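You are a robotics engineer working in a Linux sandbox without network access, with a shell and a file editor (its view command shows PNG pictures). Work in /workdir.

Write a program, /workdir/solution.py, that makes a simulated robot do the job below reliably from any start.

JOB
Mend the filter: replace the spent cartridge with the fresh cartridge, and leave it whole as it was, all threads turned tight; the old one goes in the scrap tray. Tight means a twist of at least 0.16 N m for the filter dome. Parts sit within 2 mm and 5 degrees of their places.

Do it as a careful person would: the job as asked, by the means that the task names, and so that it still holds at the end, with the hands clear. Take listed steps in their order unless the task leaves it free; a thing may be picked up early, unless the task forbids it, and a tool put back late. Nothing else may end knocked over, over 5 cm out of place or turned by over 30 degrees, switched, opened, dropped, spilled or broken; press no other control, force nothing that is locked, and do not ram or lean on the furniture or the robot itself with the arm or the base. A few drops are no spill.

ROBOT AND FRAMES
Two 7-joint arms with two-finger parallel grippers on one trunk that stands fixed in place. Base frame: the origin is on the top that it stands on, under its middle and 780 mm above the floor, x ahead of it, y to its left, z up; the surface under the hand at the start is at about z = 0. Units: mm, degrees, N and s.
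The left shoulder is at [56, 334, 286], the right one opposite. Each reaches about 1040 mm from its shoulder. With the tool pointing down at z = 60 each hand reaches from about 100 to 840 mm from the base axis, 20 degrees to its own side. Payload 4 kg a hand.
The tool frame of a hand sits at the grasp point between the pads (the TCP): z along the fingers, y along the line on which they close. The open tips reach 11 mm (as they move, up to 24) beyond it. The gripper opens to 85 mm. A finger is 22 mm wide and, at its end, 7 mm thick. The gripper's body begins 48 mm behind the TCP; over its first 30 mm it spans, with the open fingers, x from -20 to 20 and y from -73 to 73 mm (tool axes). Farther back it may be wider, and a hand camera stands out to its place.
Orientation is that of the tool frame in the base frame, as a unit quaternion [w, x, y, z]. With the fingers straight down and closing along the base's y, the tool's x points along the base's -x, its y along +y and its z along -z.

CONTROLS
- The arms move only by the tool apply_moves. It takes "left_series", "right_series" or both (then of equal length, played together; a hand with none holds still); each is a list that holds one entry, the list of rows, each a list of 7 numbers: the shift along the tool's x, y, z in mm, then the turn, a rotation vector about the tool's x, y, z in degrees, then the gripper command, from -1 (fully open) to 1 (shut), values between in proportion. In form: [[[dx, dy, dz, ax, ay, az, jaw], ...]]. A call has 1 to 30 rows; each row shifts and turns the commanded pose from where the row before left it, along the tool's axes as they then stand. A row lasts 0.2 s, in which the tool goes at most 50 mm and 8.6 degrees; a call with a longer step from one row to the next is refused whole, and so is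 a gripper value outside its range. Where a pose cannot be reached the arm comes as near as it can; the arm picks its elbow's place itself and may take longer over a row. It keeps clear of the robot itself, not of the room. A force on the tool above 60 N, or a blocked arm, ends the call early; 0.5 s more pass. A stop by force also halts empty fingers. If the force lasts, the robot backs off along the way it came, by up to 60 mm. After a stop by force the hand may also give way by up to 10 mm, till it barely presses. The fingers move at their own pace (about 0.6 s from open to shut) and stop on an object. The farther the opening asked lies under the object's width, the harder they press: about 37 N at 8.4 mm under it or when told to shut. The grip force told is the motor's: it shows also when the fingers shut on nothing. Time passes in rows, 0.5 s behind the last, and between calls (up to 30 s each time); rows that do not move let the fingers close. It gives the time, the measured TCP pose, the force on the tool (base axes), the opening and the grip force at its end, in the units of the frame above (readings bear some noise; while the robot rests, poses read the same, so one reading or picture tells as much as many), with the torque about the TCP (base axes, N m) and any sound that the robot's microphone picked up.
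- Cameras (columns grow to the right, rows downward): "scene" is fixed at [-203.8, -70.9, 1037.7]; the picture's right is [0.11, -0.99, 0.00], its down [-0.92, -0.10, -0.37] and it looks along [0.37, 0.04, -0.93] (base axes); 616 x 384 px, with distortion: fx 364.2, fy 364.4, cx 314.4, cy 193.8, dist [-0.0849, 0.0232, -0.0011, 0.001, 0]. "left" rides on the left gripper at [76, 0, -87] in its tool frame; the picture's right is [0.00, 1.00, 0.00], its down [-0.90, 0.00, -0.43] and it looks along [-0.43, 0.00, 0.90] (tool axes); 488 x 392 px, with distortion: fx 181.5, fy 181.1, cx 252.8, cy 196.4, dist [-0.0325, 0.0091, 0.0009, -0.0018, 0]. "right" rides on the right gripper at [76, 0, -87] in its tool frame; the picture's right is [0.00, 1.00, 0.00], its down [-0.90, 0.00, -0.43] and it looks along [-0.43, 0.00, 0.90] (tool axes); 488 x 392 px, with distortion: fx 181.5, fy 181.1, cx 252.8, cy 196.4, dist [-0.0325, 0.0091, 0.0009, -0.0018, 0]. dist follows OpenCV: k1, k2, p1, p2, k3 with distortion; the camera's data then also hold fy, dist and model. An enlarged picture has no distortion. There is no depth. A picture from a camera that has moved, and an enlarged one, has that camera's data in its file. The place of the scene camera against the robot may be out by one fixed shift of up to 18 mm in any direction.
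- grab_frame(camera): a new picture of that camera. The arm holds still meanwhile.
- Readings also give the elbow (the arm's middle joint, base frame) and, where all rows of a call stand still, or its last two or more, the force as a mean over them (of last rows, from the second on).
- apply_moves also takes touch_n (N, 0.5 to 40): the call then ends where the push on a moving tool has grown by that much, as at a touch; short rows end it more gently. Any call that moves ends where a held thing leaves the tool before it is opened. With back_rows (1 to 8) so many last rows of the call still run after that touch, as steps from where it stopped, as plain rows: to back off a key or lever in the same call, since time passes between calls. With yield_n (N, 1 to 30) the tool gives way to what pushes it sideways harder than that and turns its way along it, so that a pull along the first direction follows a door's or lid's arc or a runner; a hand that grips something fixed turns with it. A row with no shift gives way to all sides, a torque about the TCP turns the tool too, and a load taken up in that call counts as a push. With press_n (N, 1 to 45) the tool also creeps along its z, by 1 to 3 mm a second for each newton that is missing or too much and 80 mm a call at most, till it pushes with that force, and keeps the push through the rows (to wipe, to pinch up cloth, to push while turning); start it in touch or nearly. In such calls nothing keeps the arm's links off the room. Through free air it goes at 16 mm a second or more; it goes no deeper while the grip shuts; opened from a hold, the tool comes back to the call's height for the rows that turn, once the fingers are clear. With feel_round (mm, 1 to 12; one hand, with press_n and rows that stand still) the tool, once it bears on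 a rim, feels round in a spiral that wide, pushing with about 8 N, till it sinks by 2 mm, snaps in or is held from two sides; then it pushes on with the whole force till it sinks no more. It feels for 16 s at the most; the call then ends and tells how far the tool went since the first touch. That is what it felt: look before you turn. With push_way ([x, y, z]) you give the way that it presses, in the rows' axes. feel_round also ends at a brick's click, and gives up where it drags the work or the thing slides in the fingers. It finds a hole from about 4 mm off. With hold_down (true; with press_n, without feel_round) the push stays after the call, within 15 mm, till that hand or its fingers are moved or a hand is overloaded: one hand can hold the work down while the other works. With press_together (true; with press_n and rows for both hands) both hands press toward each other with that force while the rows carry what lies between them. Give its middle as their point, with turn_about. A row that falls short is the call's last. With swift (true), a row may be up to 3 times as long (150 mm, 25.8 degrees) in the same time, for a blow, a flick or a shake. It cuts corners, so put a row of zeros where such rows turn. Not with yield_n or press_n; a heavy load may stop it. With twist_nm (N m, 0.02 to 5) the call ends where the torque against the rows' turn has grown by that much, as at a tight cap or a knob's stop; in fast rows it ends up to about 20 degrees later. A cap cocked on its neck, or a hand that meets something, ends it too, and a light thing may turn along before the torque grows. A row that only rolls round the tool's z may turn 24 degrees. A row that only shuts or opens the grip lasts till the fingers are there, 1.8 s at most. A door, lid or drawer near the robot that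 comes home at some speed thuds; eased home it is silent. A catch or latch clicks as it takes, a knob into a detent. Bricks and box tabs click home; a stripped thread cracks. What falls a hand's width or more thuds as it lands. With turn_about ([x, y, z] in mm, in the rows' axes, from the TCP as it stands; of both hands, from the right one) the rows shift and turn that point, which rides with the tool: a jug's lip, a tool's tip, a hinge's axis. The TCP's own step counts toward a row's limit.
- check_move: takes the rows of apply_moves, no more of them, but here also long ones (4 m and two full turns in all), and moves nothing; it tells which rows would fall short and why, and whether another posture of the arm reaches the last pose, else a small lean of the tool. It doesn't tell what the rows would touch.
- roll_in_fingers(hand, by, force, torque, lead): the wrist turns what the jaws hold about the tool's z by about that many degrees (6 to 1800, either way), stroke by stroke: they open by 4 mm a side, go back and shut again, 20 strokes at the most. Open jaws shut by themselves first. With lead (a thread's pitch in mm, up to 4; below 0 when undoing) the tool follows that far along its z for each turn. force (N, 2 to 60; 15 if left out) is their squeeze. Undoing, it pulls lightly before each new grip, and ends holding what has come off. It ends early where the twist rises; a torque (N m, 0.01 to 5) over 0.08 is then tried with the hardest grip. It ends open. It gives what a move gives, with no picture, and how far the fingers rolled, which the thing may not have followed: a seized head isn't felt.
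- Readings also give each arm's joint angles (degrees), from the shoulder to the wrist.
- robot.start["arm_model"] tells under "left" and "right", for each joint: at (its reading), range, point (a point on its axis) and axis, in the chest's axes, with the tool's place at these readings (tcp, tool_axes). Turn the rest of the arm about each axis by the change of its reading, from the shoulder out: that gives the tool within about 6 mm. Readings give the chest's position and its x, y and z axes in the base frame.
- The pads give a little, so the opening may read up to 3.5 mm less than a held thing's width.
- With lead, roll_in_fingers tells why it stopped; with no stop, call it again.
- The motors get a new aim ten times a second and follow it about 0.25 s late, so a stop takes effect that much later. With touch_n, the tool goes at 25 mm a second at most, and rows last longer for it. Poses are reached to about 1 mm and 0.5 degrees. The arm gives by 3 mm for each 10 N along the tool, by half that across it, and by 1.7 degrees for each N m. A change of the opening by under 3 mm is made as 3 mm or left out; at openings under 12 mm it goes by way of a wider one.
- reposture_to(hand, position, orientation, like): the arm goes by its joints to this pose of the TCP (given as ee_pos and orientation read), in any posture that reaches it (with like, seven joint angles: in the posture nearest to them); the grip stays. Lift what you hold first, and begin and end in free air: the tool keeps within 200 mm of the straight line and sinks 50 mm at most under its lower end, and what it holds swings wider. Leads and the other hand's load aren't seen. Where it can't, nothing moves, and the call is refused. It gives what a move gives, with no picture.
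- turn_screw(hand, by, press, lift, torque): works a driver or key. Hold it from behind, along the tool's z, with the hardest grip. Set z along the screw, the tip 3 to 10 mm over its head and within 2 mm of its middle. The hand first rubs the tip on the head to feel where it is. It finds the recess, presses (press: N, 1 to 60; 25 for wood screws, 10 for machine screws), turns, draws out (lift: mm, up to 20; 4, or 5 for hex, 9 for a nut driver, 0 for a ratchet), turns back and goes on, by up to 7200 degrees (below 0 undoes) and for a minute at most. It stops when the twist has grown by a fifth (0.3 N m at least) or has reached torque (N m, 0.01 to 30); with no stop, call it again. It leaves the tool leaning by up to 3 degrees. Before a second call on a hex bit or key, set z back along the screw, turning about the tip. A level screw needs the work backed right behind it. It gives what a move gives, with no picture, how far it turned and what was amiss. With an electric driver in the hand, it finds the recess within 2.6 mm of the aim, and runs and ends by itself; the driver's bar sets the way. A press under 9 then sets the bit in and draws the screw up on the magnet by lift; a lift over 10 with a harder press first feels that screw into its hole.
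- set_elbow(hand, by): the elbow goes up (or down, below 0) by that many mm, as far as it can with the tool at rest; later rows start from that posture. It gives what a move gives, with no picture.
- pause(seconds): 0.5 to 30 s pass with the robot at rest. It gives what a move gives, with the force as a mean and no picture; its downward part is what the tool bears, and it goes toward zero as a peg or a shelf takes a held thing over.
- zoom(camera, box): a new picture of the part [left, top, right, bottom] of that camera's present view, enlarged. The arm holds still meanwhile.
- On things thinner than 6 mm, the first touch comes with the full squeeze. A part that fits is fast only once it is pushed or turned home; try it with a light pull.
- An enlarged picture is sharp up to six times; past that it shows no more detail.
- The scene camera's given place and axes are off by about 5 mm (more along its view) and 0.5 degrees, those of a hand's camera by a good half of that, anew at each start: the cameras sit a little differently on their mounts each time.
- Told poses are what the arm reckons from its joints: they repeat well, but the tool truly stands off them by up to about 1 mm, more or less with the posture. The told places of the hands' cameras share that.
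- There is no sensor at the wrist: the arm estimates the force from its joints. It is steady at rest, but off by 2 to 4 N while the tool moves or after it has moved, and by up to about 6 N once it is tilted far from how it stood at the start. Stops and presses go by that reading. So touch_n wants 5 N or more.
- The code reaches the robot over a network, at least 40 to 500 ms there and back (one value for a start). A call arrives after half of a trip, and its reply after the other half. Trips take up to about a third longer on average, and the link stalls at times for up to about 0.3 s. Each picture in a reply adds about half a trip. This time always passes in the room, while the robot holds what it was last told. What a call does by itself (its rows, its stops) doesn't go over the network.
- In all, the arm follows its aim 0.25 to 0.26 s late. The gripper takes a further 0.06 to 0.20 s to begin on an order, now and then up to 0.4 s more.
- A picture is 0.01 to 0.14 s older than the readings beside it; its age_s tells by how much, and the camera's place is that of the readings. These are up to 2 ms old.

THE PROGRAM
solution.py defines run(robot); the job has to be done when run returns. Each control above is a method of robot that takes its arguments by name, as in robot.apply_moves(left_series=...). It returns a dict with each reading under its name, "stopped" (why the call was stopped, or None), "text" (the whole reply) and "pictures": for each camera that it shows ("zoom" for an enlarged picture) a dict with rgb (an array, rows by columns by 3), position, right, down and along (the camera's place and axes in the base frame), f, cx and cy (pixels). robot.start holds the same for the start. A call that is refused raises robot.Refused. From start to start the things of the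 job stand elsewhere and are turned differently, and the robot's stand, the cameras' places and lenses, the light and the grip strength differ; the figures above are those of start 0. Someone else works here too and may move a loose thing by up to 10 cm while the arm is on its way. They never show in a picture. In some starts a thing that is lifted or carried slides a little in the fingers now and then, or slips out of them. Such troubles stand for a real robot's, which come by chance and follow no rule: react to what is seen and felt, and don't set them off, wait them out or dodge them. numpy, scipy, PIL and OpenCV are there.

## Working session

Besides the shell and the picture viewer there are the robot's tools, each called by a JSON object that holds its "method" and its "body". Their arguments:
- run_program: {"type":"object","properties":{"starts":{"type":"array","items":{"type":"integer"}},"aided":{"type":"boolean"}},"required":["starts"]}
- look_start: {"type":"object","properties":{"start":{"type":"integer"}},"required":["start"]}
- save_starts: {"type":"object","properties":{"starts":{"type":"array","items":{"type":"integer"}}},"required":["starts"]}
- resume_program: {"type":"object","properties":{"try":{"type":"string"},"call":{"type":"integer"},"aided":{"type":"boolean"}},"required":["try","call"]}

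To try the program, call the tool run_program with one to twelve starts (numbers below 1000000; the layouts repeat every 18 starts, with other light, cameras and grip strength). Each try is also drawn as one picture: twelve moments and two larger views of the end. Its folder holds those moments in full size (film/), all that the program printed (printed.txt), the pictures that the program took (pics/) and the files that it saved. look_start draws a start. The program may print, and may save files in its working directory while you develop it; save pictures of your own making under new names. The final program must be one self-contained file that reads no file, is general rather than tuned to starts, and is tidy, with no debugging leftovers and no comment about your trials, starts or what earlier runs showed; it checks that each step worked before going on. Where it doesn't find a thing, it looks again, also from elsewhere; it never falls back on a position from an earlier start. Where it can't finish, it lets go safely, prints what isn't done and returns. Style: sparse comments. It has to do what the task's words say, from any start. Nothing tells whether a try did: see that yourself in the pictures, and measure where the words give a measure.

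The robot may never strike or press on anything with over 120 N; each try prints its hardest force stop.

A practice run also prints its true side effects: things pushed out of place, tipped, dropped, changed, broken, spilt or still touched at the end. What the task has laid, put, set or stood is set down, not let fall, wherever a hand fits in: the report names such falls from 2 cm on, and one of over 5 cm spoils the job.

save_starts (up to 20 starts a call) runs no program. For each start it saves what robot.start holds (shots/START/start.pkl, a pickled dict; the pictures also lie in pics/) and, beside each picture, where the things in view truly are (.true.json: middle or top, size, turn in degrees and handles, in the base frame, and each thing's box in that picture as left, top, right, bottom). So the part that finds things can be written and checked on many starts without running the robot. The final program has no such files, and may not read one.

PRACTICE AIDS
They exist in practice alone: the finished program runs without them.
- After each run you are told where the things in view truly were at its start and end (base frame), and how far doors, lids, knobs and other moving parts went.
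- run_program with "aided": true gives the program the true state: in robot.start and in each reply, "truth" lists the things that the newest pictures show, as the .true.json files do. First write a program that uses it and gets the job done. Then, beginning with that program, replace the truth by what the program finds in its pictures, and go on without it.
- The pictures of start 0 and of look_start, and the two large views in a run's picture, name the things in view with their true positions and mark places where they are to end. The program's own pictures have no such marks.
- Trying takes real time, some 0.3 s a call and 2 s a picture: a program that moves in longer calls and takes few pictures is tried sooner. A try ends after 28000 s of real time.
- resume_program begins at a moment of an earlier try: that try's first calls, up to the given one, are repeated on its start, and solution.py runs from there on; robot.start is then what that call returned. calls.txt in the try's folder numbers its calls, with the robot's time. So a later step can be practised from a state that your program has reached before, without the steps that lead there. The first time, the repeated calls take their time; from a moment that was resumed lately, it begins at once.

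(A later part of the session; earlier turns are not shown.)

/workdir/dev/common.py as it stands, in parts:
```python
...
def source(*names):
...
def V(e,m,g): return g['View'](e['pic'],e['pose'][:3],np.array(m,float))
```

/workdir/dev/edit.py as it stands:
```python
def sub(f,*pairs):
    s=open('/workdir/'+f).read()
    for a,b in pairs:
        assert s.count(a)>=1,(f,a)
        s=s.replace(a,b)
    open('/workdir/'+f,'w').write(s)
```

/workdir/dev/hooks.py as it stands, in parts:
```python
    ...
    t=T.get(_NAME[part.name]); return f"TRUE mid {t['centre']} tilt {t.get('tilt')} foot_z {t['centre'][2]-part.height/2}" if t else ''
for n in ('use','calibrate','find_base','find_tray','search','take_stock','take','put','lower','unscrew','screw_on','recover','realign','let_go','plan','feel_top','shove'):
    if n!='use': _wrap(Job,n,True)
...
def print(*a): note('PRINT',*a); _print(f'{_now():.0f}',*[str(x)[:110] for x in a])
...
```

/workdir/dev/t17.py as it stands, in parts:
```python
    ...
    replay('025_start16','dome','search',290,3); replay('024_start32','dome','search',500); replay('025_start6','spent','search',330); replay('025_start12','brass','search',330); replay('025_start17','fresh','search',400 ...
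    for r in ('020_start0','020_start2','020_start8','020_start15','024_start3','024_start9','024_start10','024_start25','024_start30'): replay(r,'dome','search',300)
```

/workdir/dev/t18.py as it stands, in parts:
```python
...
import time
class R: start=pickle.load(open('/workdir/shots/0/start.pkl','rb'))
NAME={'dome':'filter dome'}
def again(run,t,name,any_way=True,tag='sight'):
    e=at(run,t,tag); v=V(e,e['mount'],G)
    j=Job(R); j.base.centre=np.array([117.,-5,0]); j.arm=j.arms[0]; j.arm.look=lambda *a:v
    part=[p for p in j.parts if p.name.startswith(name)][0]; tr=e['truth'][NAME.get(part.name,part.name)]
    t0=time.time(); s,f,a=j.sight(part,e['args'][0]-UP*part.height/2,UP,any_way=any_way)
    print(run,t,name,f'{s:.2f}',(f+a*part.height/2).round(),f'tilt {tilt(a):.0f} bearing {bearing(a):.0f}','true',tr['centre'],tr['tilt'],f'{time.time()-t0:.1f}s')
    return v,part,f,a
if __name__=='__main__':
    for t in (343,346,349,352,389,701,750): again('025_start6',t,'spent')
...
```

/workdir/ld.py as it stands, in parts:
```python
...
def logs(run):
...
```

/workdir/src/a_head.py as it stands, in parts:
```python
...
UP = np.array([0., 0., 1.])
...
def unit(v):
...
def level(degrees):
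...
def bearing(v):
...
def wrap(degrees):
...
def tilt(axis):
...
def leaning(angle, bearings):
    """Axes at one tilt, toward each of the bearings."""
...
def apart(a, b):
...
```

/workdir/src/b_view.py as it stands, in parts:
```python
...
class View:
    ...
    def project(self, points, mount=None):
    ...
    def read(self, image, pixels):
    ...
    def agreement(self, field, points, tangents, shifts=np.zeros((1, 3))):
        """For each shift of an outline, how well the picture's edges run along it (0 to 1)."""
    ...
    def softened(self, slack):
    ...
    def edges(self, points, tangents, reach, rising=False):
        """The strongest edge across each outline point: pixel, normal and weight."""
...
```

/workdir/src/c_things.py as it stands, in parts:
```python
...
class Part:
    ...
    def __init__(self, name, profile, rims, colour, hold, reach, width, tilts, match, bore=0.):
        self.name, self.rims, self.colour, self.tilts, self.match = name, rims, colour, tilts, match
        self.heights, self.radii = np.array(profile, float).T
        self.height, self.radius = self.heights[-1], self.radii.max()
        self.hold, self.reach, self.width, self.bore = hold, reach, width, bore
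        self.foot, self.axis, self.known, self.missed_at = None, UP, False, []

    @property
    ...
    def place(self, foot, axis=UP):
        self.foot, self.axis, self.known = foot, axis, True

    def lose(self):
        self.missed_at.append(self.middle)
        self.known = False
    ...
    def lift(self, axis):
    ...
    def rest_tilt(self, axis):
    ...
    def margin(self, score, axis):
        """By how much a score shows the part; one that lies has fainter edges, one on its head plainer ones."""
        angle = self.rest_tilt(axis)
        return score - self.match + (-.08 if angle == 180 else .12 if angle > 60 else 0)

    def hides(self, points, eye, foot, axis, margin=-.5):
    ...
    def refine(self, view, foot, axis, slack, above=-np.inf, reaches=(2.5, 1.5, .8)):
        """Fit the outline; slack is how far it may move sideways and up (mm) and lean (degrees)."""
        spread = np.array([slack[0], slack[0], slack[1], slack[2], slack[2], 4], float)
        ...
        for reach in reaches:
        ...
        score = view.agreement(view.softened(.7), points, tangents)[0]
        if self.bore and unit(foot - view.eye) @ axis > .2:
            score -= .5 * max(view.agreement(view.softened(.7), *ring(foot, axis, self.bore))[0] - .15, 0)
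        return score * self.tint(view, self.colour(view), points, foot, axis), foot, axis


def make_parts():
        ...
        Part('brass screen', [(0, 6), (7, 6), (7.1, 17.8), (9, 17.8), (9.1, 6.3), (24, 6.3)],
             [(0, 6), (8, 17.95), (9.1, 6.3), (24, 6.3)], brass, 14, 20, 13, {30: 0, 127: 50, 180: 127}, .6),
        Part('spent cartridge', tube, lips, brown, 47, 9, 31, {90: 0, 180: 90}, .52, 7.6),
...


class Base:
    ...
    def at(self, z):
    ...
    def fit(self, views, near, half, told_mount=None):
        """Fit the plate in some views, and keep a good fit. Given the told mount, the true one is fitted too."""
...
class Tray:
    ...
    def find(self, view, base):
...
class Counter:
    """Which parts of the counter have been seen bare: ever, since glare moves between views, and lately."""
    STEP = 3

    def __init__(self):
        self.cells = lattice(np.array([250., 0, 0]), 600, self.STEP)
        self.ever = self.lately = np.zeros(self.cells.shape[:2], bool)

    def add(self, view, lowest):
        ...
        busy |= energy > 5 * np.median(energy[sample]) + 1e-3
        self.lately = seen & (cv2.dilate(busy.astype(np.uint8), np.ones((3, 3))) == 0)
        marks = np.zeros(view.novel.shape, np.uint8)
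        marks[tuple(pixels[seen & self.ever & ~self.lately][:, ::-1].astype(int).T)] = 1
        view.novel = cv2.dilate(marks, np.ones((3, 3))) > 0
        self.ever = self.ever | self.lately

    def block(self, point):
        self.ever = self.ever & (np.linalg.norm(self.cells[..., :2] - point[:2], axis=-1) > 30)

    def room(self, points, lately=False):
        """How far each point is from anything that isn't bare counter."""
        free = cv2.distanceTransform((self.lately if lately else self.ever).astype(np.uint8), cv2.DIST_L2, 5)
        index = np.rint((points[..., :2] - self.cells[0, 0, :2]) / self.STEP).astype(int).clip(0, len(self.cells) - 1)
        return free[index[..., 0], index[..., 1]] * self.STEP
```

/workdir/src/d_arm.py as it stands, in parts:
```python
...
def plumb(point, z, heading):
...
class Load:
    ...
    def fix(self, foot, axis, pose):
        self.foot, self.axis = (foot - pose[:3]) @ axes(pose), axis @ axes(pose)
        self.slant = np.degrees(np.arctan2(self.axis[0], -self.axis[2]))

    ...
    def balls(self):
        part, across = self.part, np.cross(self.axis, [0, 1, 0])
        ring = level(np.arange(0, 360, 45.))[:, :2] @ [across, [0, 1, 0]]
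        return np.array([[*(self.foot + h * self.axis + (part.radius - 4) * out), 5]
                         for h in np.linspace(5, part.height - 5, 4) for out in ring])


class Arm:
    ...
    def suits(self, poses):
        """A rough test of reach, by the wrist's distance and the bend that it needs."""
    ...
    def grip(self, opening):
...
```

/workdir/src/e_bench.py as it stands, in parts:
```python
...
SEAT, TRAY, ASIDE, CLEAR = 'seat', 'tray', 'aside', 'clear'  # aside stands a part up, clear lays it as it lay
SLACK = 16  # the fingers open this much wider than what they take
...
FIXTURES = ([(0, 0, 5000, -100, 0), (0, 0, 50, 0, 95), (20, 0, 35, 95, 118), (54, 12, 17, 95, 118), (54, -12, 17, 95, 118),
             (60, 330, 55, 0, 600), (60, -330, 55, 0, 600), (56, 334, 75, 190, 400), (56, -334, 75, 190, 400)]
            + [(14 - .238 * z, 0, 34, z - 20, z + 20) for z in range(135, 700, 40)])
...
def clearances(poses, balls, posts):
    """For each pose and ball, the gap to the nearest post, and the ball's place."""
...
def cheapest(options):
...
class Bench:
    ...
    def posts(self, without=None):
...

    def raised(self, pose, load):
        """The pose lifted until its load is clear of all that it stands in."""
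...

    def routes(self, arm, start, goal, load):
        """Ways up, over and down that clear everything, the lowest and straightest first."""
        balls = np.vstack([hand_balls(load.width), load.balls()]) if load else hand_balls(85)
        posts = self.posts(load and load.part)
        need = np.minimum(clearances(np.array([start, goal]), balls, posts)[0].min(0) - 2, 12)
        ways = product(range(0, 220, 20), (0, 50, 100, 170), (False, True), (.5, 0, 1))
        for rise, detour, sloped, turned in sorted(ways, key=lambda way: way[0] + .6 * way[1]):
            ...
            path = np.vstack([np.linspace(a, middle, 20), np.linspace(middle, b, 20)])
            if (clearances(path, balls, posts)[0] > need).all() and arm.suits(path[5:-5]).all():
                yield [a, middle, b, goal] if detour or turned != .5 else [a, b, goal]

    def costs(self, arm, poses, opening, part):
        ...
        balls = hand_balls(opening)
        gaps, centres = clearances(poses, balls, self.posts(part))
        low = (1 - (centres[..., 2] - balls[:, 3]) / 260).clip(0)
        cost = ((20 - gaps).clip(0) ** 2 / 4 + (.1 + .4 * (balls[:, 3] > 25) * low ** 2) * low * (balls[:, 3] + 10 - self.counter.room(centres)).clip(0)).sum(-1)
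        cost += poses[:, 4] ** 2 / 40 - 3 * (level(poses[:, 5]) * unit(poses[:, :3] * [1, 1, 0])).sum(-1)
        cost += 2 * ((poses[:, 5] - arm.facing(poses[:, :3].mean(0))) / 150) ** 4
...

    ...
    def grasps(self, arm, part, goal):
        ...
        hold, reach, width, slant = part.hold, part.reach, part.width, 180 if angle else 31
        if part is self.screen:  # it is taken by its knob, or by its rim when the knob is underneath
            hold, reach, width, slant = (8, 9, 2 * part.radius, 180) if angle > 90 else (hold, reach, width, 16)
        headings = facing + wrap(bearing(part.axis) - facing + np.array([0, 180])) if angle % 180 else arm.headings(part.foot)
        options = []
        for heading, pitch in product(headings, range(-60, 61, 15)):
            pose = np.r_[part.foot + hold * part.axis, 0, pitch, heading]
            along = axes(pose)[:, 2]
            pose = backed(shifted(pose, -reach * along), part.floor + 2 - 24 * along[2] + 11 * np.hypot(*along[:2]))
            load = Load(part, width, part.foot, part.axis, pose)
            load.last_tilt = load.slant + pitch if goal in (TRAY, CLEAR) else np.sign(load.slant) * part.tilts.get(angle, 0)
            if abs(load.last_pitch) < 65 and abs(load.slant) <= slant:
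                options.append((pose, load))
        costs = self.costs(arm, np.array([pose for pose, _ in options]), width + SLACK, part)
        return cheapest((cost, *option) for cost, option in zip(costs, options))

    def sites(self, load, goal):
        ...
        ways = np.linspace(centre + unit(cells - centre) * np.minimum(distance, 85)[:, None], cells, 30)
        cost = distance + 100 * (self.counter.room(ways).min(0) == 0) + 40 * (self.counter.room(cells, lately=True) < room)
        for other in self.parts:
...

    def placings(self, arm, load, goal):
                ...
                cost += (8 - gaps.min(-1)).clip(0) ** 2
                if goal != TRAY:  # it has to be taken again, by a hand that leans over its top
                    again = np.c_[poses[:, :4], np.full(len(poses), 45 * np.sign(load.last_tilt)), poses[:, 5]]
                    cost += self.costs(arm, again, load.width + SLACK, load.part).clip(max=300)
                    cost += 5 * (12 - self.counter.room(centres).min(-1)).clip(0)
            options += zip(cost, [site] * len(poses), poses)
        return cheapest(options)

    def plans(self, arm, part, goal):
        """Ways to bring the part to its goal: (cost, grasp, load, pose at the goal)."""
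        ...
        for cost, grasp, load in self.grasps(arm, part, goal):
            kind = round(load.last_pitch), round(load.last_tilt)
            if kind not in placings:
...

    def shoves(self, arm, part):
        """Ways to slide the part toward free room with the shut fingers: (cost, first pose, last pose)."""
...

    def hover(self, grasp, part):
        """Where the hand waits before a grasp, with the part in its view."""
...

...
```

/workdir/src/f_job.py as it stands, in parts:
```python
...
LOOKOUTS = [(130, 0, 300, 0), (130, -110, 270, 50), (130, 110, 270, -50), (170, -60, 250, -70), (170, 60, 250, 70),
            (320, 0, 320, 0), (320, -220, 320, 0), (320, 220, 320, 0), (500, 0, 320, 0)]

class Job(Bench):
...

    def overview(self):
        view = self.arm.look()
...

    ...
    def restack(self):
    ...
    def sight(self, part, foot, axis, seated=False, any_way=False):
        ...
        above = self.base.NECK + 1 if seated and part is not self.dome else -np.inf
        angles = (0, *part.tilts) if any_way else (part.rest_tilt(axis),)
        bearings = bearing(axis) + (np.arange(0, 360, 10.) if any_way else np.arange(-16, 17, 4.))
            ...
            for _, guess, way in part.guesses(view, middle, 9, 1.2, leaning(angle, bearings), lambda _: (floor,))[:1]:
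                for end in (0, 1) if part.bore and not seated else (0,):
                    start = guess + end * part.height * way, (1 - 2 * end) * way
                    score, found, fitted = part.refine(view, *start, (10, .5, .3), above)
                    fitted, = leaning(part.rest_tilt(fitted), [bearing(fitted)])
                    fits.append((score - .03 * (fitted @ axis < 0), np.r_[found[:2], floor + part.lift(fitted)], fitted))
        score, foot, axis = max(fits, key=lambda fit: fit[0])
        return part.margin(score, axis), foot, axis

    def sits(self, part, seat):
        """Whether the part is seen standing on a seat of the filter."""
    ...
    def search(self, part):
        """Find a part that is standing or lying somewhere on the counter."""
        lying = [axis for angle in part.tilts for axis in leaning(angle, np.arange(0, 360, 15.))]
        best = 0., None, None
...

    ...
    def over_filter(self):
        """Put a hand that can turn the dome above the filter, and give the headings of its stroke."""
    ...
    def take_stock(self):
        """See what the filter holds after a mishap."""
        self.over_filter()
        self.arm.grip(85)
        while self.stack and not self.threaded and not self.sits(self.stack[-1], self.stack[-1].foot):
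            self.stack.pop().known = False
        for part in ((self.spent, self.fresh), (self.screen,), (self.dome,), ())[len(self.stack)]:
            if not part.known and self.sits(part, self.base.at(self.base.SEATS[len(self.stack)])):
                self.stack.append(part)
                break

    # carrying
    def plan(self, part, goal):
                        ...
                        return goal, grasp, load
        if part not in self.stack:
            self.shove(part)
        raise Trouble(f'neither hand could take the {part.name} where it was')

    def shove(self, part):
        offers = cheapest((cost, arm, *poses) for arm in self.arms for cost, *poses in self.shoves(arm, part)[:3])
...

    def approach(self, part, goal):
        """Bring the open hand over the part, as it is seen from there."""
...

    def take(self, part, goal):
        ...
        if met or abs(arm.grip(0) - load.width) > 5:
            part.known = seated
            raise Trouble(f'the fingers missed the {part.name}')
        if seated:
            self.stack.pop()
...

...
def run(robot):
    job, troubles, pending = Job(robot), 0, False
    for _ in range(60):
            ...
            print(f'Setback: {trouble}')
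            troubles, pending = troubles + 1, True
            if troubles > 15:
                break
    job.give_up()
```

```bash
cd /workdir/dev && python - <<'EOF'
from edit import sub
sub('src/c_things.py',
("""        self.foot, self.axis, self.known, self.missed_at = None, UP, False, []
""","""        self.foot, self.axis, self.known, self.tumbled = None, UP, False, False
        self.missed_at, self.fumbled = [], []
"""),
("""        self.foot, self.axis, self.known = foot, axis, True

""","""        self.foot, self.axis, self.known = foot, axis, True
        self.tumbled |= tilt(axis) > 45

"""),
('''        """By how much a score shows the part; one that lies has fainter edges, one on its head plainer ones."""
        angle = self.rest_tilt(axis)
        return score - self.match + (-.08 if angle == 180 else .12 if angle > 60 else 0)
''','''        """By how much a score shows the part; one that lies has fainter edges."""
        return score - self.match + .12 * (self.rest_tilt(axis) > 60)

    def right_way(self, view, foot, axis):
        """The same place, turned end for end if the end in view says so."""
        top = foot + self.height * axis
        for end, out in ((foot, -axis), (top, axis)):
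            if unit(view.eye - end) @ out > .5:
                inner, outer = (view.read(view.hsv, view.project(ring(end, axis, self.bore * s)[0]))[:, 2].mean() for s in (.7, 1.5))
                if (abs(inner / outer - 1) > .08) != (end is top):
                    return top, -axis
        return foot, axis
'''),
("""        if self.bore and unit(foot - view.eye) @ axis > .2:
            score -= .5 * max(view.agreement(view.softened(.7), *ring(foot, axis, self.bore))[0] - .15, 0)
""",""),
("{30: 0, 127: 50, 180: 127}","{30: 0, 127: 50}"),
('''    """Which parts of the counter have been seen bare: ever, since glare moves between views, and lately."""
    STEP = 3
''','''    """Which parts of the counter have been seen bare: ever, since glare moves between views, and lately."""
    STEP, BULKY = 3, 52
'''),
("""        self.ever = self.lately = np.zeros(self.cells.shape[:2], bool)
""","""        self.ever = np.zeros(self.cells.shape[:2], bool)
        self.measure(self.ever)
"""),
("""        self.lately = seen & (cv2.dilate(busy.astype(np.uint8), np.ones((3, 3))) == 0)
""","""        bare = seen & (cv2.dilate(busy.astype(np.uint8), np.ones((3, 3))) == 0)
"""),
("self.ever & ~self.lately]","self.ever & ~bare]"),
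("""        self.ever = self.ever | self.lately
""","""        self.ever = self.ever | bare
        self.measure(bare)
"""),
('''axis=-1) > 30)

    def room(self, points, lately=False):
        """How far each point is from anything that isn't bare counter."""
        free = cv2.distanceTransform((self.lately if lately else self.ever).astype(np.uint8), cv2.DIST_L2, 5)
        index = np.rint((points[..., :2] - self.cells[0, 0, :2]) / self.STEP).astype(int).clip(0, len(self.cells) - 1)
        return free[index[..., 0], index[..., 1]] * self.STEP
''','''axis=-1) > 30)
        self.measure(self.ever)

    def measure(self, lately):
        def depth(mask):
            return cv2.distanceTransform(mask.astype(np.uint8), cv2.DIST_L2, 5).clip(max=1000) * self.STEP
        self.maps = {'ever': depth(self.ever), 'lately': depth(lately), 'bulky': depth(depth(~self.ever) < self.BULKY) - self.BULKY}

    def room(self, points, kind='ever'):
        """How far each point is from what isn't bare counter, or from what is bulky and so may be tall."""
        index = np.rint((points[..., :2] - self.cells[0, 0, :2]) / self.STEP).astype(int).clip(0, len(self.cells) - 1)
        return self.maps[kind][index[..., 0], index[..., 1]]
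'''))
sub('src/d_arm.py',
("self.slant = np.degrees(np.arctan2(self.axis[0], -self.axis[2]))","self.slant = np.degrees(np.arctan2(self.axis[0], -self.axis[2])) if abs(self.axis[1]) < .7 else 90."),
("""        part, across = self.part, np.cross(self.axis, [0, 1, 0])
        ring = level(np.arange(0, 360, 45.))[:, :2] @ [across, [0, 1, 0]]
        return np.array([[*(self.foot + h * self.axis + (part.radius - 4) * out), 5]
                         for h in np.linspace(5, part.height - 5, 4) for out in ring])
""","""        heights, radius = np.linspace(5, self.part.height - 5, 4), self.part.radius - 4
        return np.array([[*point, 5] for h in heights for point in ring(self.foot + h * self.axis, self.axis, radius)[0][::4]])
"""))
sub('src/e_bench.py',
('''    def raised(self, pose, load):''','''    def gaps(self, poses, balls, part):
        """The clearances, with a leaning hand also kept off low clutter and away from anything bulky."""
        gaps, centres = clearances(poses, balls, self.posts(part))
        bottom = centres[..., 2] - balls[:, 3]
        unknown = np.minimum(np.maximum(self.counter.room(centres, 'bulky') - balls[:, 3], bottom - 200), bottom - 34)
        return np.where((np.abs(poses[:, 4:5]) > 5) & (balls[:, 3] > 20), np.minimum(gaps, unknown), gaps), centres

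    def raised(self, pose, load):'''),
("""        posts = self.posts(load and load.part)
        need = np.minimum(clearances(np.array([start, goal]), balls, posts)[0].min(0) - 2, 12)
""","""        part = load and load.part
        need = np.minimum(self.gaps(np.array([start, goal]), balls, part)[0].min(0) - 2, 12)
"""),
("if (clearances(path, balls, posts)[0] > need).all() and arm.suits(path[5:-5]).all():","if arm.suits(path[5:-5]).all() and (self.gaps(path, balls, part)[0] > need).all():"),
("""        gaps, centres = clearances(poses, balls, self.posts(part))
        low = (1 - (centres[..., 2] - balls[:, 3]) / 260).clip(0)
        cost = ((20 - gaps).clip(0) ** 2 / 4 + (.1 + .4 * (balls[:, 3] > 25) * low ** 2) * low * (balls[:, 3] + 10 - self.counter.room(centres)).clip(0)).sum(-1)
""","""        gaps, centres = self.gaps(poses, balls, part)
        low = (1 - (centres[..., 2] - balls[:, 3]) / 260).clip(0)
        clutter = (.1 + .4 * (balls[:, 3] > 25) * low ** 2) * low * (balls[:, 3] + 10 - self.counter.room(centres)).clip(0)
        cost = ((20 - gaps).clip(0) ** 2 / 4 + clutter).sum(-1)
"""),
("""        options = []
        for heading, pitch in product(headings, range(-60, 61, 15)):
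            pose = np.r_[part.foot + hold * part.axis, 0, pitch, heading]
""","""        holds = [(hold, width, pitch, heading) for heading, pitch in product(headings, range(-60, 61, 15))]
        if angle == 90 and goal in (TRAY, CLEAR):  # end to end
            holds += [(part.height / 2, part.height, 0, facing + wrap(heading + 90 - facing)) for heading in headings]
        options = []
        for hold, width, pitch, heading in holds:
            pose = np.r_[part.foot + hold * part.axis, 0, pitch, heading]
"""),
("""                options.append((pose, load))
        costs = self.costs(arm, np.array([pose for pose, _ in options]), width + SLACK, part)
        return cheapest((cost, *option) for cost, option in zip(costs, options))
""","""                tried = sum(apart(pose, old) < 15 and abs(wrap(2 * (heading - old[5]))) < 70 and abs(pitch - old[4]) < 20
                            for old in part.fumbled)
                options.append((self.costs(arm, pose[None], width + SLACK, part)[0] + 300 * tried, pose, load))
        return cheapest(options)
"""),
("self.counter.room(cells, lately=True)","self.counter.room(cells, 'lately')"),
("""                if goal != TRAY:  # it has to be taken again, by a hand that leans over its top
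                    again = np.c_[poses[:, :4], np.full(len(poses), 45 * np.sign(load.last_tilt)), poses[:, 5]]
                    cost += self.costs(arm, again, load.width + SLACK, load.part).clip(max=300)
""","""                if goal != TRAY:  # it has to be taken again, by a hand that leans over its top
                    tops, facing = np.array([bearing(load.at(pose)[1]) for pose in poses]), arm.facing(site)
                    again = [np.c_[poses[:, :4], np.full(len(poses), pitch), facing + wrap(tops + back - facing)]
                             for pitch, back in ((30, 0), (-45, 180))]
                    cost += np.minimum(*(self.costs(arm, grasps, 2 * load.part.radius + SLACK, load.part) for grasps in again))
"""),
("kind = round(load.last_pitch), round(load.last_tilt)","kind = round(load.last_pitch), round(load.last_tilt), load.width"))
s=open('/workdir/src/e_bench.py').read()
a=s.index('    def shoves('); b=s.index('    def hover(')
open('/workdir/src/e_bench.py','w').write(s[:a]+s[b:])
s=open('/workdir/src/f_job.py').read()
a=s.index('    def shove('); b=s.index('    def approach(')
open('/workdir/src/f_job.py','w').write(s[:a]+s[b:])
sub('src/f_job.py',
("(320, 0, 320, 0), (320, -220, 320, 0), (320, 220, 320, 0), (500, 0, 320, 0)]","(320, 0, 320, 0), (320, -220, 320, 0), (320, 220, 320, 0)]"),
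("angles = (0, *part.tilts) if any_way else (part.rest_tilt(axis),)","angles = [angle for angle in (0, *part.tilts) if angle < 180] if any_way else [part.rest_tilt(axis)]"),
("""                for end in (0, 1) if part.bore and not seated else (0,):
                    start = guess + end * part.height * way, (1 - 2 * end) * way
                    score, found, fitted = part.refine(view, *start, (10, .5, .3), above)
                    fitted, = leaning(part.rest_tilt(fitted), [bearing(fitted)])
                    fits.append((score - .03 * (fitted @ axis < 0), np.r_[found[:2], floor + part.lift(fitted)], fitted))
        score, foot, axis = max(fits, key=lambda fit: fit[0])
""","""                score, found, way = part.refine(view, guess, way, (10, .5, .3), above)
                way, = leaning(part.rest_tilt(way), [bearing(way)])
                fits.append((score, np.r_[found[:2], floor + part.lift(way)], way))
        score, foot, axis = max(fits, key=lambda fit: fit[0])
        if part.bore and not seated and (part.tumbled or tilt(axis) > 45):
            foot, axis = part.right_way(view, foot, axis)
"""),
("for angle in part.tilts for axis in leaning(angle, np.arange(0, 360, 15.))]","for angle in part.tilts if angle < 180 for axis in leaning(angle, np.arange(0, 360, 15.))]"),
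('''        """See what the filter holds after a mishap."""
        self.over_filter()
        self.arm.grip(85)
        while self.stack and not self.threaded and not self.sits(self.stack[-1], self.stack[-1].foot):
            self.stack.pop().known = False
        for part in ((self.spent, self.fresh), (self.screen,), (self.dome,), ())[len(self.stack)]:
            if not part.known and self.sits(part, self.base.at(self.base.SEATS[len(self.stack)])):
                self.stack.append(part)
                break
''','''        """See what the filter holds after a mishap, from the top down, since each part hides those below it."""
        self.over_filter()
        self.arm.grip(85)
        while not self.threaded:
            for part in ((self.spent, self.fresh), (self.screen,), (self.dome,), ())[len(self.stack)]:
                if not part.known and self.sits(part, self.base.at(self.base.SEATS[len(self.stack)])):
                    return self.stack.append(part)
            if not self.stack or self.sits(self.stack[-1], self.stack[-1].foot):
                return
            self.stack.pop().known = False
'''),
("""        if part not in self.stack:
            self.shove(part)
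""","""        part.known = part in self.stack
"""),
("""            part.known = seated
            raise""","""            part.known = seated
            part.fumbled.append(grasp)
            raise"""))
sub('dev/hooks.py',(",'shove')",")"))
EOF
cat > t14.py <<'EOF'
from common import *
import time
exec(source()); G=globals()
class R: start=pickle.load(open('/workdir/shots/0/start.pkl','rb'))
FR=[(44,-76),(192,-173),(0,-254),(30,-85),(167,-206),(176,-174),(181,148),(168,-108),(120,-260),(28,-241),(5,-205),(23,-240),(177,-117),(172,-173),(197,-129),(-4,-247),(167,-115),(187,-33)]
def job(run='024_start9',n=2):
    j=Job(R); j.base.centre=np.array([117.,-5,0]); j.base.yaw=90; j.base.known=True; j.restack()
    L=[e for e in logs(run) if e['tag'].endswith('overview') and abs(e['pose'][4])<5 and e['pose'][0]<400]
    seen=set()
    for k,e in enumerate(L):
        key=tuple((e['pose'][[0,1,5]]/60).round())
        if k>1 and key in seen or len(seen)>=n: continue
        seen.add(key); v=V(e,e['mount'],G); j.counter.add(v,v.project(v.tcp-25*UP)[1]-5)
        if k==0: j.tray.find(v,j.base)
        if n==1 and k==1: break
    j.threaded=False; j.restack(); return j
if __name__=='__main__':
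  import copy
  j0=job(sys.argv[1] if len(sys.argv)>1 else '024_start9',1)
  for k,F in enumerate(FR):
    j=copy.deepcopy(j0)
    j.fresh.place(np.array([*F,0.])); r,l=j.arms; t0=time.time()
    s=f'{k} {F}'
    for part,goal in ((j.dome,ASIDE),(j.screen,ASIDE),(j.spent,TRAY),(j.fresh,SEAT),(j.screen,SEAT),(j.dome,SEAT)):
        o=cheapest((ps[0][0]+8*(a is l),a,ps[0][1:]) for a in (r,l) for ps in [j.plans(a,part,goal)] if ps)
        if not o: s+=' NONE'; break
        c,arm,p=o[0]
        if arm is l: r,l=l,r
        g,load,rest=p
        if part in j.stack: j.stack.pop()
        way=next(j.routes(arm,j.raised(g,load),j.raised(rest,load),load),None)
        if goal==ASIDE: s+=f' {part.name[:2]}{rest[:2].round().astype(int)}'
        if part is j.fresh: s+=f' | {[(a.side[0],int(c)) for c,a,_ in o]} {g[4]:.0f}/{g[5]:.0f}>{rest[4]:.0f}/{rest[5]:.0f}'+(f' z{way[0][2]:.0f}'+'d'*(len(way)-3) if way else ' NOWAY')
        if part is j.fresh:
            w=next(j.routes(arm,plumb((117,-5),290,0),j.hover(g,part),None),None); s+=f' {[int(p[2]) for p in w] if w else None}'
        part.place(*load.at(rest))
        if goal==SEAT: j.stack.append(part)
    print(s,f'{time.time()-t0:.1f}s')
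EOF
python t14.py
```

```text
0 (44, -76) do[187 -95] br[187  35] | [('l', 75), ('r', 96)] 0/-72>0/0 z110d [290, 290, 117] 5.5s
1 (192, -173) do[177  95] br[197 -35] | [('l', 35), ('r', 49)] 0/-55>0/0 z110 [290, 290, 117] 5.4s
2 (0, -254) do[187 -95] br[187  35] NONE 4.8s
3 (30, -85) do[187 -95] br[187  35] | [('l', 61), ('r', 84)] 0/-84>0/0 z110d [290, 290, 117] 5.2s
4 (167, -206) do[177  95] br[197 -35] | [('l', 39), ('r', 51)] 0/-28>0/0 z110 [290, 290, 117] 5.2s
5 (176, -174) do[177  95] br[197 -35] | [('l', 40), ('r', 50)] 0/-17>0/0 z110 [290, 290, 117] 5.7s
6 (181, 148) do[187 -95] br[187  35] | [('r', 30), ('l', 78)] 0/-15>0/9 z110 [290, 290, 117] 5.1s
7 (168, -108) do[177  95] br[197 -15] | [('r', 30), ('l', 38)] 0/-36>0/9 z110 [290, 290, 117] 4.8s
8 (120, -260) do[187 -95] br[187  35] | [('l', 64), ('r', 87)] 15/36>15/30 z110 [290, 290, 117] 5.1s
9 (28, -241) do[187 -95] br[187  35] NONE 4.6s
10 (5, -205) do[187 -95] br[187  35] | [('l', 151)] 0/-125>0/0 z110d [290, 203, 117, 117] 5.4s
11 (23, -240) do[187 -95] br[187  35] NONE 4.7s
12 (177, -117) do[177  95] br[197 -15] | [('r', 27), ('l', 34)] 0/-19>0/9 z110 [290, 290, 117] 5.0s
13 (172, -173) do[177  95] br[197 -35] | [('l', 41), ('r', 49)] 0/-7>0/0 z110 [290, 290, 117] 5.2s
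14 (197, -129) do[177  95] br[197 -15] | [('r', 25), ('l', 32)] 0/-65>0/9 z110 [290, 290, 117] 5.0s
15 (-4, -247) do[187 -95] br[187  35] NONE 4.6s
16 (167, -115) do[177  95] br[197 -15] | [('r', 30), ('l', 37)] 0/-27>0/9 z110 [290, 290, 117] 5.3s
17 (187, -33) do[177  95] br[57 85] | [('r', 37), ('l', 44)] 0/-4>0/9 z110 [290, 290, 117] 5.1s
```

```bash
cd /workdir/dev && python - <<'EOF'
from edit import sub
sub('src/c_things.py',
("""        self.maps = {'ever': depth(self.ever), 'lately': depth(lately), 'bulky': depth(depth(~self.ever) < self.BULKY) - self.BULKY}
""","""        cores = depth(~self.ever & (self.cells[..., 0] > self.TRUNK)) > self.BULKY
        self.maps = {'ever': depth(self.ever), 'lately': depth(lately), 'bulky': depth(~cores) - self.BULKY}
"""),
("    STEP, BULKY = 3, 52\n","    STEP, BULKY, TRUNK = 3, 52, 120  # a cell, half the width of a bulky thing, the x at which the robot ends\n"))
EOF
python t14.py | cut -c1-150; grep -h "> lower.*aside" ../runs/02[456]_start17/log.txt ../runs/020_start17/log.txt 2>/dev/null
```

```text
0 (44, -76) do[187 -95] br[187  35] | [('l', 75), ('r', 96)] 0/-72>0/0 z110d [290, 290, 117] 5.1s
1 (192, -173) do[177  95] br[197 -35] | [('l', 35), ('r', 49)] 0/-55>0/0 z110 [290, 290, 117] 5.1s
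2 (0, -254) do[187 -95] br[187  35] | [('l', 90), ('r', 119)] 15/-225>15/30 z110d [290, 290, 290, 117] 5.2s
3 (30, -85) do[187 -95] br[187  35] | [('l', 61), ('r', 84)] 0/-84>0/0 z110d [290, 290, 117] 4.9s
4 (167, -206) do[177  95] br[197 -35] | [('l', 39), ('r', 51)] 0/-28>0/0 z110 [290, 290, 117] 4.8s
5 (176, -174) do[177  95] br[197 -35] | [('l', 40), ('r', 50)] 0/-17>0/0 z110 [290, 290, 117] 4.8s
6 (181, 148) do[187 -95] br[187  35] | [('r', 30), ('l', 56)] 0/-15>0/9 z110 [290, 290, 117] 4.6s
7 (168, -108) do[177  95] br[197 -15] | [('r', 30), ('l', 38)] 0/-36>0/9 z110 [290, 290, 117] 4.7s
8 (120, -260) do[187 -95] br[187  35] | [('l', 64), ('r', 87)] 15/36>15/30 z110 [290, 290, 117] 4.8s
9 (28, -241) do[187 -95] br[187  35] | [('l', 91), ('r', 120)] 15/-243>15/30 z110d [290, 290, 117] 4.9s
10 (5, -205) do[187 -95] br[187  35] | [('l', 83), ('r', 112)] 15/-175>15/30 z110d [290, 290, 290, 117] 4.8s
11 (23, -240) do[187 -95] br[187  35] | [('l', 88), ('r', 120)] 15/-233>15/30 z110d [290, 290, 117] 5.0s
12 (177, -117) do[177  95] br[197 -15] | [('r', 27), ('l', 34)] 0/-19>0/9 z110 [290, 290, 117] 5.0s
13 (172, -173) do[177  95] br[197 -35] | [('l', 41), ('r', 49)] 0/-7>0/0 z110 [290, 290, 117] 5.0s
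14 (197, -129) do[177  95] br[197 -15] | [('r', 25), ('l', 32)] 0/-65>0/9 z110 [290, 290, 117] 4.8s
15 (-4, -247) do[187 -95] br[187  35] | [('l', 85), ('r', 118)] 15/-196>15/30 z110d [290, 290, 290, 117] 4.6s
16 (167, -115) do[177  95] br[197 -15] | [('r', 30), ('l', 37)] 0/-27>0/9 z110 [290, 290, 117] 4.7s
17 (187, -33) do[177  95] br[57 85] | [('r', 37), ('l', 44)] 0/-4>0/9 z110 [290, 290, 117] 4.6s
  259   > lower [167.2, 94.7, 0.0] 25.46 aside
  319   > lower [57.1, 94.6, 0.0] 79.85 aside
  254   > lower [167.4, 94.8, 0.0] 25.44 aside
  302   > lower [57.2, 94.4, 0.0] 59.84 aside
  269   > lower [167.4, 94.8, 0.0] 35.44 aside
  324   > lower [57.2, 94.7, 0.0] 69.84 aside
```

```bash
cd /workdir/dev && nproc && cat > t24.py <<'EOF'
import os; os.environ['OMP_NUM_THREADS']='1'; os.environ['OPENBLAS_NUM_THREADS']='1'
from t14 import *
import copy, multiprocessing as mp
cv2.setNumThreads(1)
J=job('026_start5',int(sys.argv[3]) if len(sys.argv)>3 else 5)
def chain(case):
    name,x,y,ang,b=case
    j=copy.deepcopy(J); j.fresh.known=False
    j.spent.place(np.array([83,183,4.]))
    j.stack={'dome':[j.fresh,j.screen],'screen':[j.fresh],'fresh':[],'spent':[]}[name]; j.restack()
    if name!='dome': j.dome.place(np.array([177,95,0.]) if apart((x,y),(177,95))>85 else np.array([187,-95,0.]))
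    if name in('fresh','spent'): j.screen.place(np.array([197,-25,0.]) if apart((x,y),(197,-25))>70 else np.array([57,90,0.]))
    part=getattr(j,name); axis=leaning(ang,[b])[0]
    part.place(np.array([x,y,part.lift(axis)])-axis*[1,1,0]*part.height/2,axis)
    pts=np.array([np.r_[part.foot+h*axis,0,0,0] for h in np.linspace(part.radius*.5,part.height-part.radius*.5,4)])
    if clearances(pts,np.array([[0,0,0,part.radius]]),j.posts(part)[np.arange(len(j.posts(part)))!=len(j.posts(part))-len(FIXTURES)])[0].min()<-3 or J.counter.room(pts).min()<part.radius-8: return None
    s=''; G0=TRAY if name=='spent' else SEAT
    for _ in range(4):
        a=part.rest_tilt(part.axis); done=None
        for goal in [G0]*(G0==TRAY or a<40)+[ASIDE]+[CLEAR]*(a>0):
            o=cheapest((ps[0][0],arm,ps) for arm in j.arms for ps in [j.plans(arm,part,goal)] if ps)
            for c,arm,ps in o:
                for _,g,load,rest in ps[:15]:
                    if next(j.routes(arm,plumb((117,-5),290,0),j.hover(g,part),None),None) and next(j.routes(arm,j.raised(g,load),j.raised(rest,load),load),None):
                        done=c,arm,g,load,rest; break
                if done: break
            if done: break
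        if not done: return case,False,s+' NONE'
        c,arm,g,load,rest=done
        s+=f' {goal}:{arm.side[0]}{c:.0f} {g[4]:.0f}>{rest[4]:.0f}'+(f'({rest[0]:.0f},{rest[1]:.0f})' if goal in(ASIDE,CLEAR) else '')
        if goal==G0: return case,True,s
        f,ax=load.at(rest); ang=part.rest_tilt(ax) if tilt(ax)>60 or goal==CLEAR else 0; ax=leaning(ang,[bearing(ax)])[0]
        part.place(np.r_[f[:2],part.lift(ax)],ax)
    return case,False,s+' LOOP'
if __name__=='__main__':
    rng=np.random.default_rng(0); name,ang=sys.argv[1],int(sys.argv[2])
    cases=[(name,int(rng.uniform(0,250) if ang else rng.uniform(-40,290)),int(rng.uniform(-280,190) if ang else rng.uniform(-330,250)),ang,int(rng.uniform(0,360))) for _ in range(int(os.environ.get('N',60)))]
    with mp.Pool(os.cpu_count()) as p: res=[r for r in p.map(chain,cases,1) if r]
    print(name,ang,sum(r[1] for r in res),'of',len(res))
    for r in res:
        if not r[1] or os.environ.get('ALL'): print(r[0][1:],r[2])
EOF
time ALL=1 N=50 python t24.py fresh 90
```

```text
2
fresh 90 14 of 15
(4, 102, 90, 328)  clear:r609 0>0(187,-105) aside:r400 30>-60(118,-99) seat:l41 0>0
(233, 103, 90, 0)  clear:r468 -30>-30(186,93) aside:r321 30>-60(175,87) seat:r32 0>0
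(214, -264, 90, 262)  clear:l583 0>0(171,-131) aside:l348 30>-60(117,-98) seat:l41 0>0
(172, -97, 90, 48)  aside:r378 30>-60(118,-99) seat:l41 0>0
(180, -33, 90, 111)  clear:r587 0>0(187,-95) clear:l479 -15>-15(170,-127) aside:l327 30>-60(186,-71) seat:r33 0>0
(148, -121, 90, 140)  clear:l503 -15>-15(170,-127) aside:l348 30>-60(117,-98) seat:l41 0>0
(21, 111, 90, 283)  clear:r600 0>0(187,-99) aside:r336 30>-60(118,-99) seat:l41 0>0
(233, -225, 90, 262)  clear:l593 0>0(171,-131) aside:l348 30>-60(117,-98) seat:l41 0>0
(205, -54, 90, 83)  clear:l493 -15>-15(170,-127) aside:l327 30>-60(186,-71) seat:r33 0>0
(200, 154, 90, 95)  clear:r570 0>0(197,125) aside:r331 30>-60(175,87) seat:r32 0>0
(189, -39, 90, 334)  clear:l491 -15>-15(170,-127) aside:l327 30>-60(186,-71) seat:r33 0>0
(202, -16, 90, 103)  clear:l512 15>15(197,-47) aside:l338 30>-60(186,-71) seat:r33 0>0
(103, 104, 90, 225)  NONE
(148, 118, 90, 52)  clear:r648 0>0(197,125) aside:r331 30>-60(175,87) seat:r32 0>0
(205, -84, 90, 298)  clear:r576 0>0(187,-99) aside:r327 30>-60(185,-68) seat:r33 0>0
real	0m30.808s
user	0m56.067s
sys	0m0.594s
```

```bash
cd /workdir/dev && ALL=1 N=110 python t24.py dome 92; ALL=1 N=40 python t24.py screen 127; N=60 python t24.py screen 30; N=80 python t24.py spent 90; N=200 python t24.py fresh 0 1
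```

```text
dome 92 9 of 9
(214, -264, 92, 262)  clear:l266 0>0(188,110) aside:l259 -45>47(183,83) seat:l117 0>0
(233, -225, 92, 262)  clear:l276 0>0(188,110) aside:l259 -45>47(183,83) seat:l117 0>0
(200, 154, 92, 95)  clear:r309 0>0(187,-90) aside:r291 -45>47(183,83) seat:l117 0>0
(205, -84, 92, 298)  clear:l280 0>0(188,110) aside:l259 -45>47(183,83) seat:l117 0>0
(168, -130, 92, 255)  clear:l289 0>0(188,110) aside:l259 -45>47(183,83) seat:l117 0>0
(208, -100, 92, 117)  clear:l276 0>0(188,110) aside:l259 -45>47(183,83) seat:l117 0>0
(177, 90, 92, 287)  aside:l451 30>-62(196,127) seat:r115 0>0
(186, 120, 92, 50)  clear:r306 0>0(187,-90) aside:r291 -45>47(183,83) seat:l117 0>0
(174, -125, 92, 63)  clear:l272 0>0(188,110) aside:l259 -45>47(183,83) seat:l117 0>0
screen 127 16 of 17
(159, -153, 127, 14)  clear:l522 -15>-15(192,-71) aside:l787 30>-47(198,-66) seat:l192 0>0
(4, 102, 127, 328)  clear:r631 -15>-15(164,-117) aside:l874 30>-47(198,-66) seat:l192 0>0
(233, 103, 127, 0)  clear:r478 -30>-30(188,82) aside:r602 -45>32(189,92) seat:l191 0>0
(214, -264, 127, 262)  clear:l559 0>0(184,-26) aside:l610 -45>32(195,-66) seat:l192 0>0
(74, -81, 127, 10)  clear:r644 15>15(187,-105) aside:r1330 -45>32(57,101) seat:r196 0>0
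(153, -99, 127, 358)  clear:r564 -15>-15(187,-105) aside:r1330 -45>32(57,101) seat:r196 0>0
(172, -97, 127, 48)  aside:l811 30>-47(198,-66) seat:l192 0>0
(180, -33, 127, 111)  NONE
(148, -121, 127, 140)  clear:r480 -15>-15(187,-105) aside:r1330 -45>32(57,101) seat:r196 0>0
(21, 111, 127, 283)  clear:r630 0>0(187,-98) clear:r463 -30>-30(187,-100) aside:r1330 -45>32(57,101) seat:r196 0>0
(145, -139, 127, 241)  clear:l512 -15>-15(192,-71) aside:l787 30>-47(198,-66) seat:l192 0>0
(233, -225, 127, 262)  clear:l569 0>0(184,-26) aside:l610 -45>32(195,-66) seat:l192 0>0
(215, 181, 127, 344)  clear:r699 0>0(187,-98) clear:r463 -30>-30(187,-100) aside:r1330 -45>32(57,101) seat:r196 0>0
(205, -54, 127, 83)  clear:r494 -15>-15(187,-105) aside:r1330 -45>32(57,101) seat:r196 0>0
(200, 154, 127, 95)  clear:r517 -15>-15(171,97) aside:r548 -45>32(189,92) seat:l191 0>0
(189, -39, 127, 334)  clear:r526 -15>-15(187,-105) aside:r1330 -45>32(57,101) seat:r196 0>0
(16, 115, 127, 24)  clear:r480 -15>-15(187,-105) aside:r1330 -45>32(57,101) seat:r196 0>0
screen 30 13 of 25
(4, 102, 30, 328)  NONE
(233, 103, 30, 0)  NONE
(214, -264, 30, 262)  NONE
(180, -33, 30, 111)  NONE
(145, -139, 30, 241)  NONE
(233, -225, 30, 262)  NONE
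(215, 181, 30, 344)  NONE
(200, 154, 30, 95)  NONE
(205, -84, 30, 298)  NONE
(163, -151, 30, 252)  NONE
(235, -220, 30, 311)  NONE
(248, -131, 30, 65)  NONE
spent 90 23 of 24
(103, 104, 90, 225)  NONE
fresh 0 79 of 80
(0, -285, 0, 192)  NONE
```

```bash
cd /workdir/dev && python - <<'EOF'
from edit import sub
sub('src/e_bench.py',
("""        if part is self.screen:  # it is taken by its knob, or by its rim when the knob is underneath
            hold, reach, width, slant = (8, 9, 2 * part.radius, 180) if angle > 90 else (hold, reach, width, 16)
""","""        if part is self.screen:  # it is taken by its knob, or by its rim when it has to be righted
            hold, reach, width, slant = (8, 9, 2 * part.radius, 180) if angle and goal != SEAT else (hold, reach, width, 16)
"""),
("""            load.last_tilt = load.slant + pitch if goal in (TRAY, CLEAR) else np.sign(load.slant) * part.tilts.get(angle, 0)
""","""            if goal != SEAT:
                load.last_tilt = np.sign(load.slant) * part.tilts.get(angle, 0) if goal == ASIDE else load.slant + pitch
"""))
sub('src/c_things.py',("{30: 0, 127: 50}","{30: 8, 127: 50}"))
sub('src/f_job.py',
("job, troubles, pending = Job(robot), 0, False","job, troubles, pending = Job(robot), [], False"),
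("""            troubles, pending = troubles + 1, True
            if troubles > 15:
""","""            troubles, pending = troubles + [str(trouble)], True
            if len(troubles) > 15 or troubles.count(str(trouble)) > 4:
"""))
EOF
N=60 python t24.py screen 30
cat > scen.py <<'EOF'

SCEN={0:[('fresh',1,0,0)],1:[('brass',1,0,0)],3:[('spent',1,0,0)],4:[('dome',1,0,0)],5:[('dome',2,0,-20)],6:[('spent',1,.35,20)],7:[('brass',2,0,0)],12:[('brass',1,.3,0)],13:[('fresh',1,.5,-25)],14:[('brass',2,0,25)],16:[('dome',1,.7,10)],17:[('fresh',1,0,30)]}
EOF
cd /workdir && ./mk.sh dev/hooks.py dev/scen.py dev/drop.py
```

```text
screen 30 24 of 25
(180, -33, 30, 111)  NONE
```

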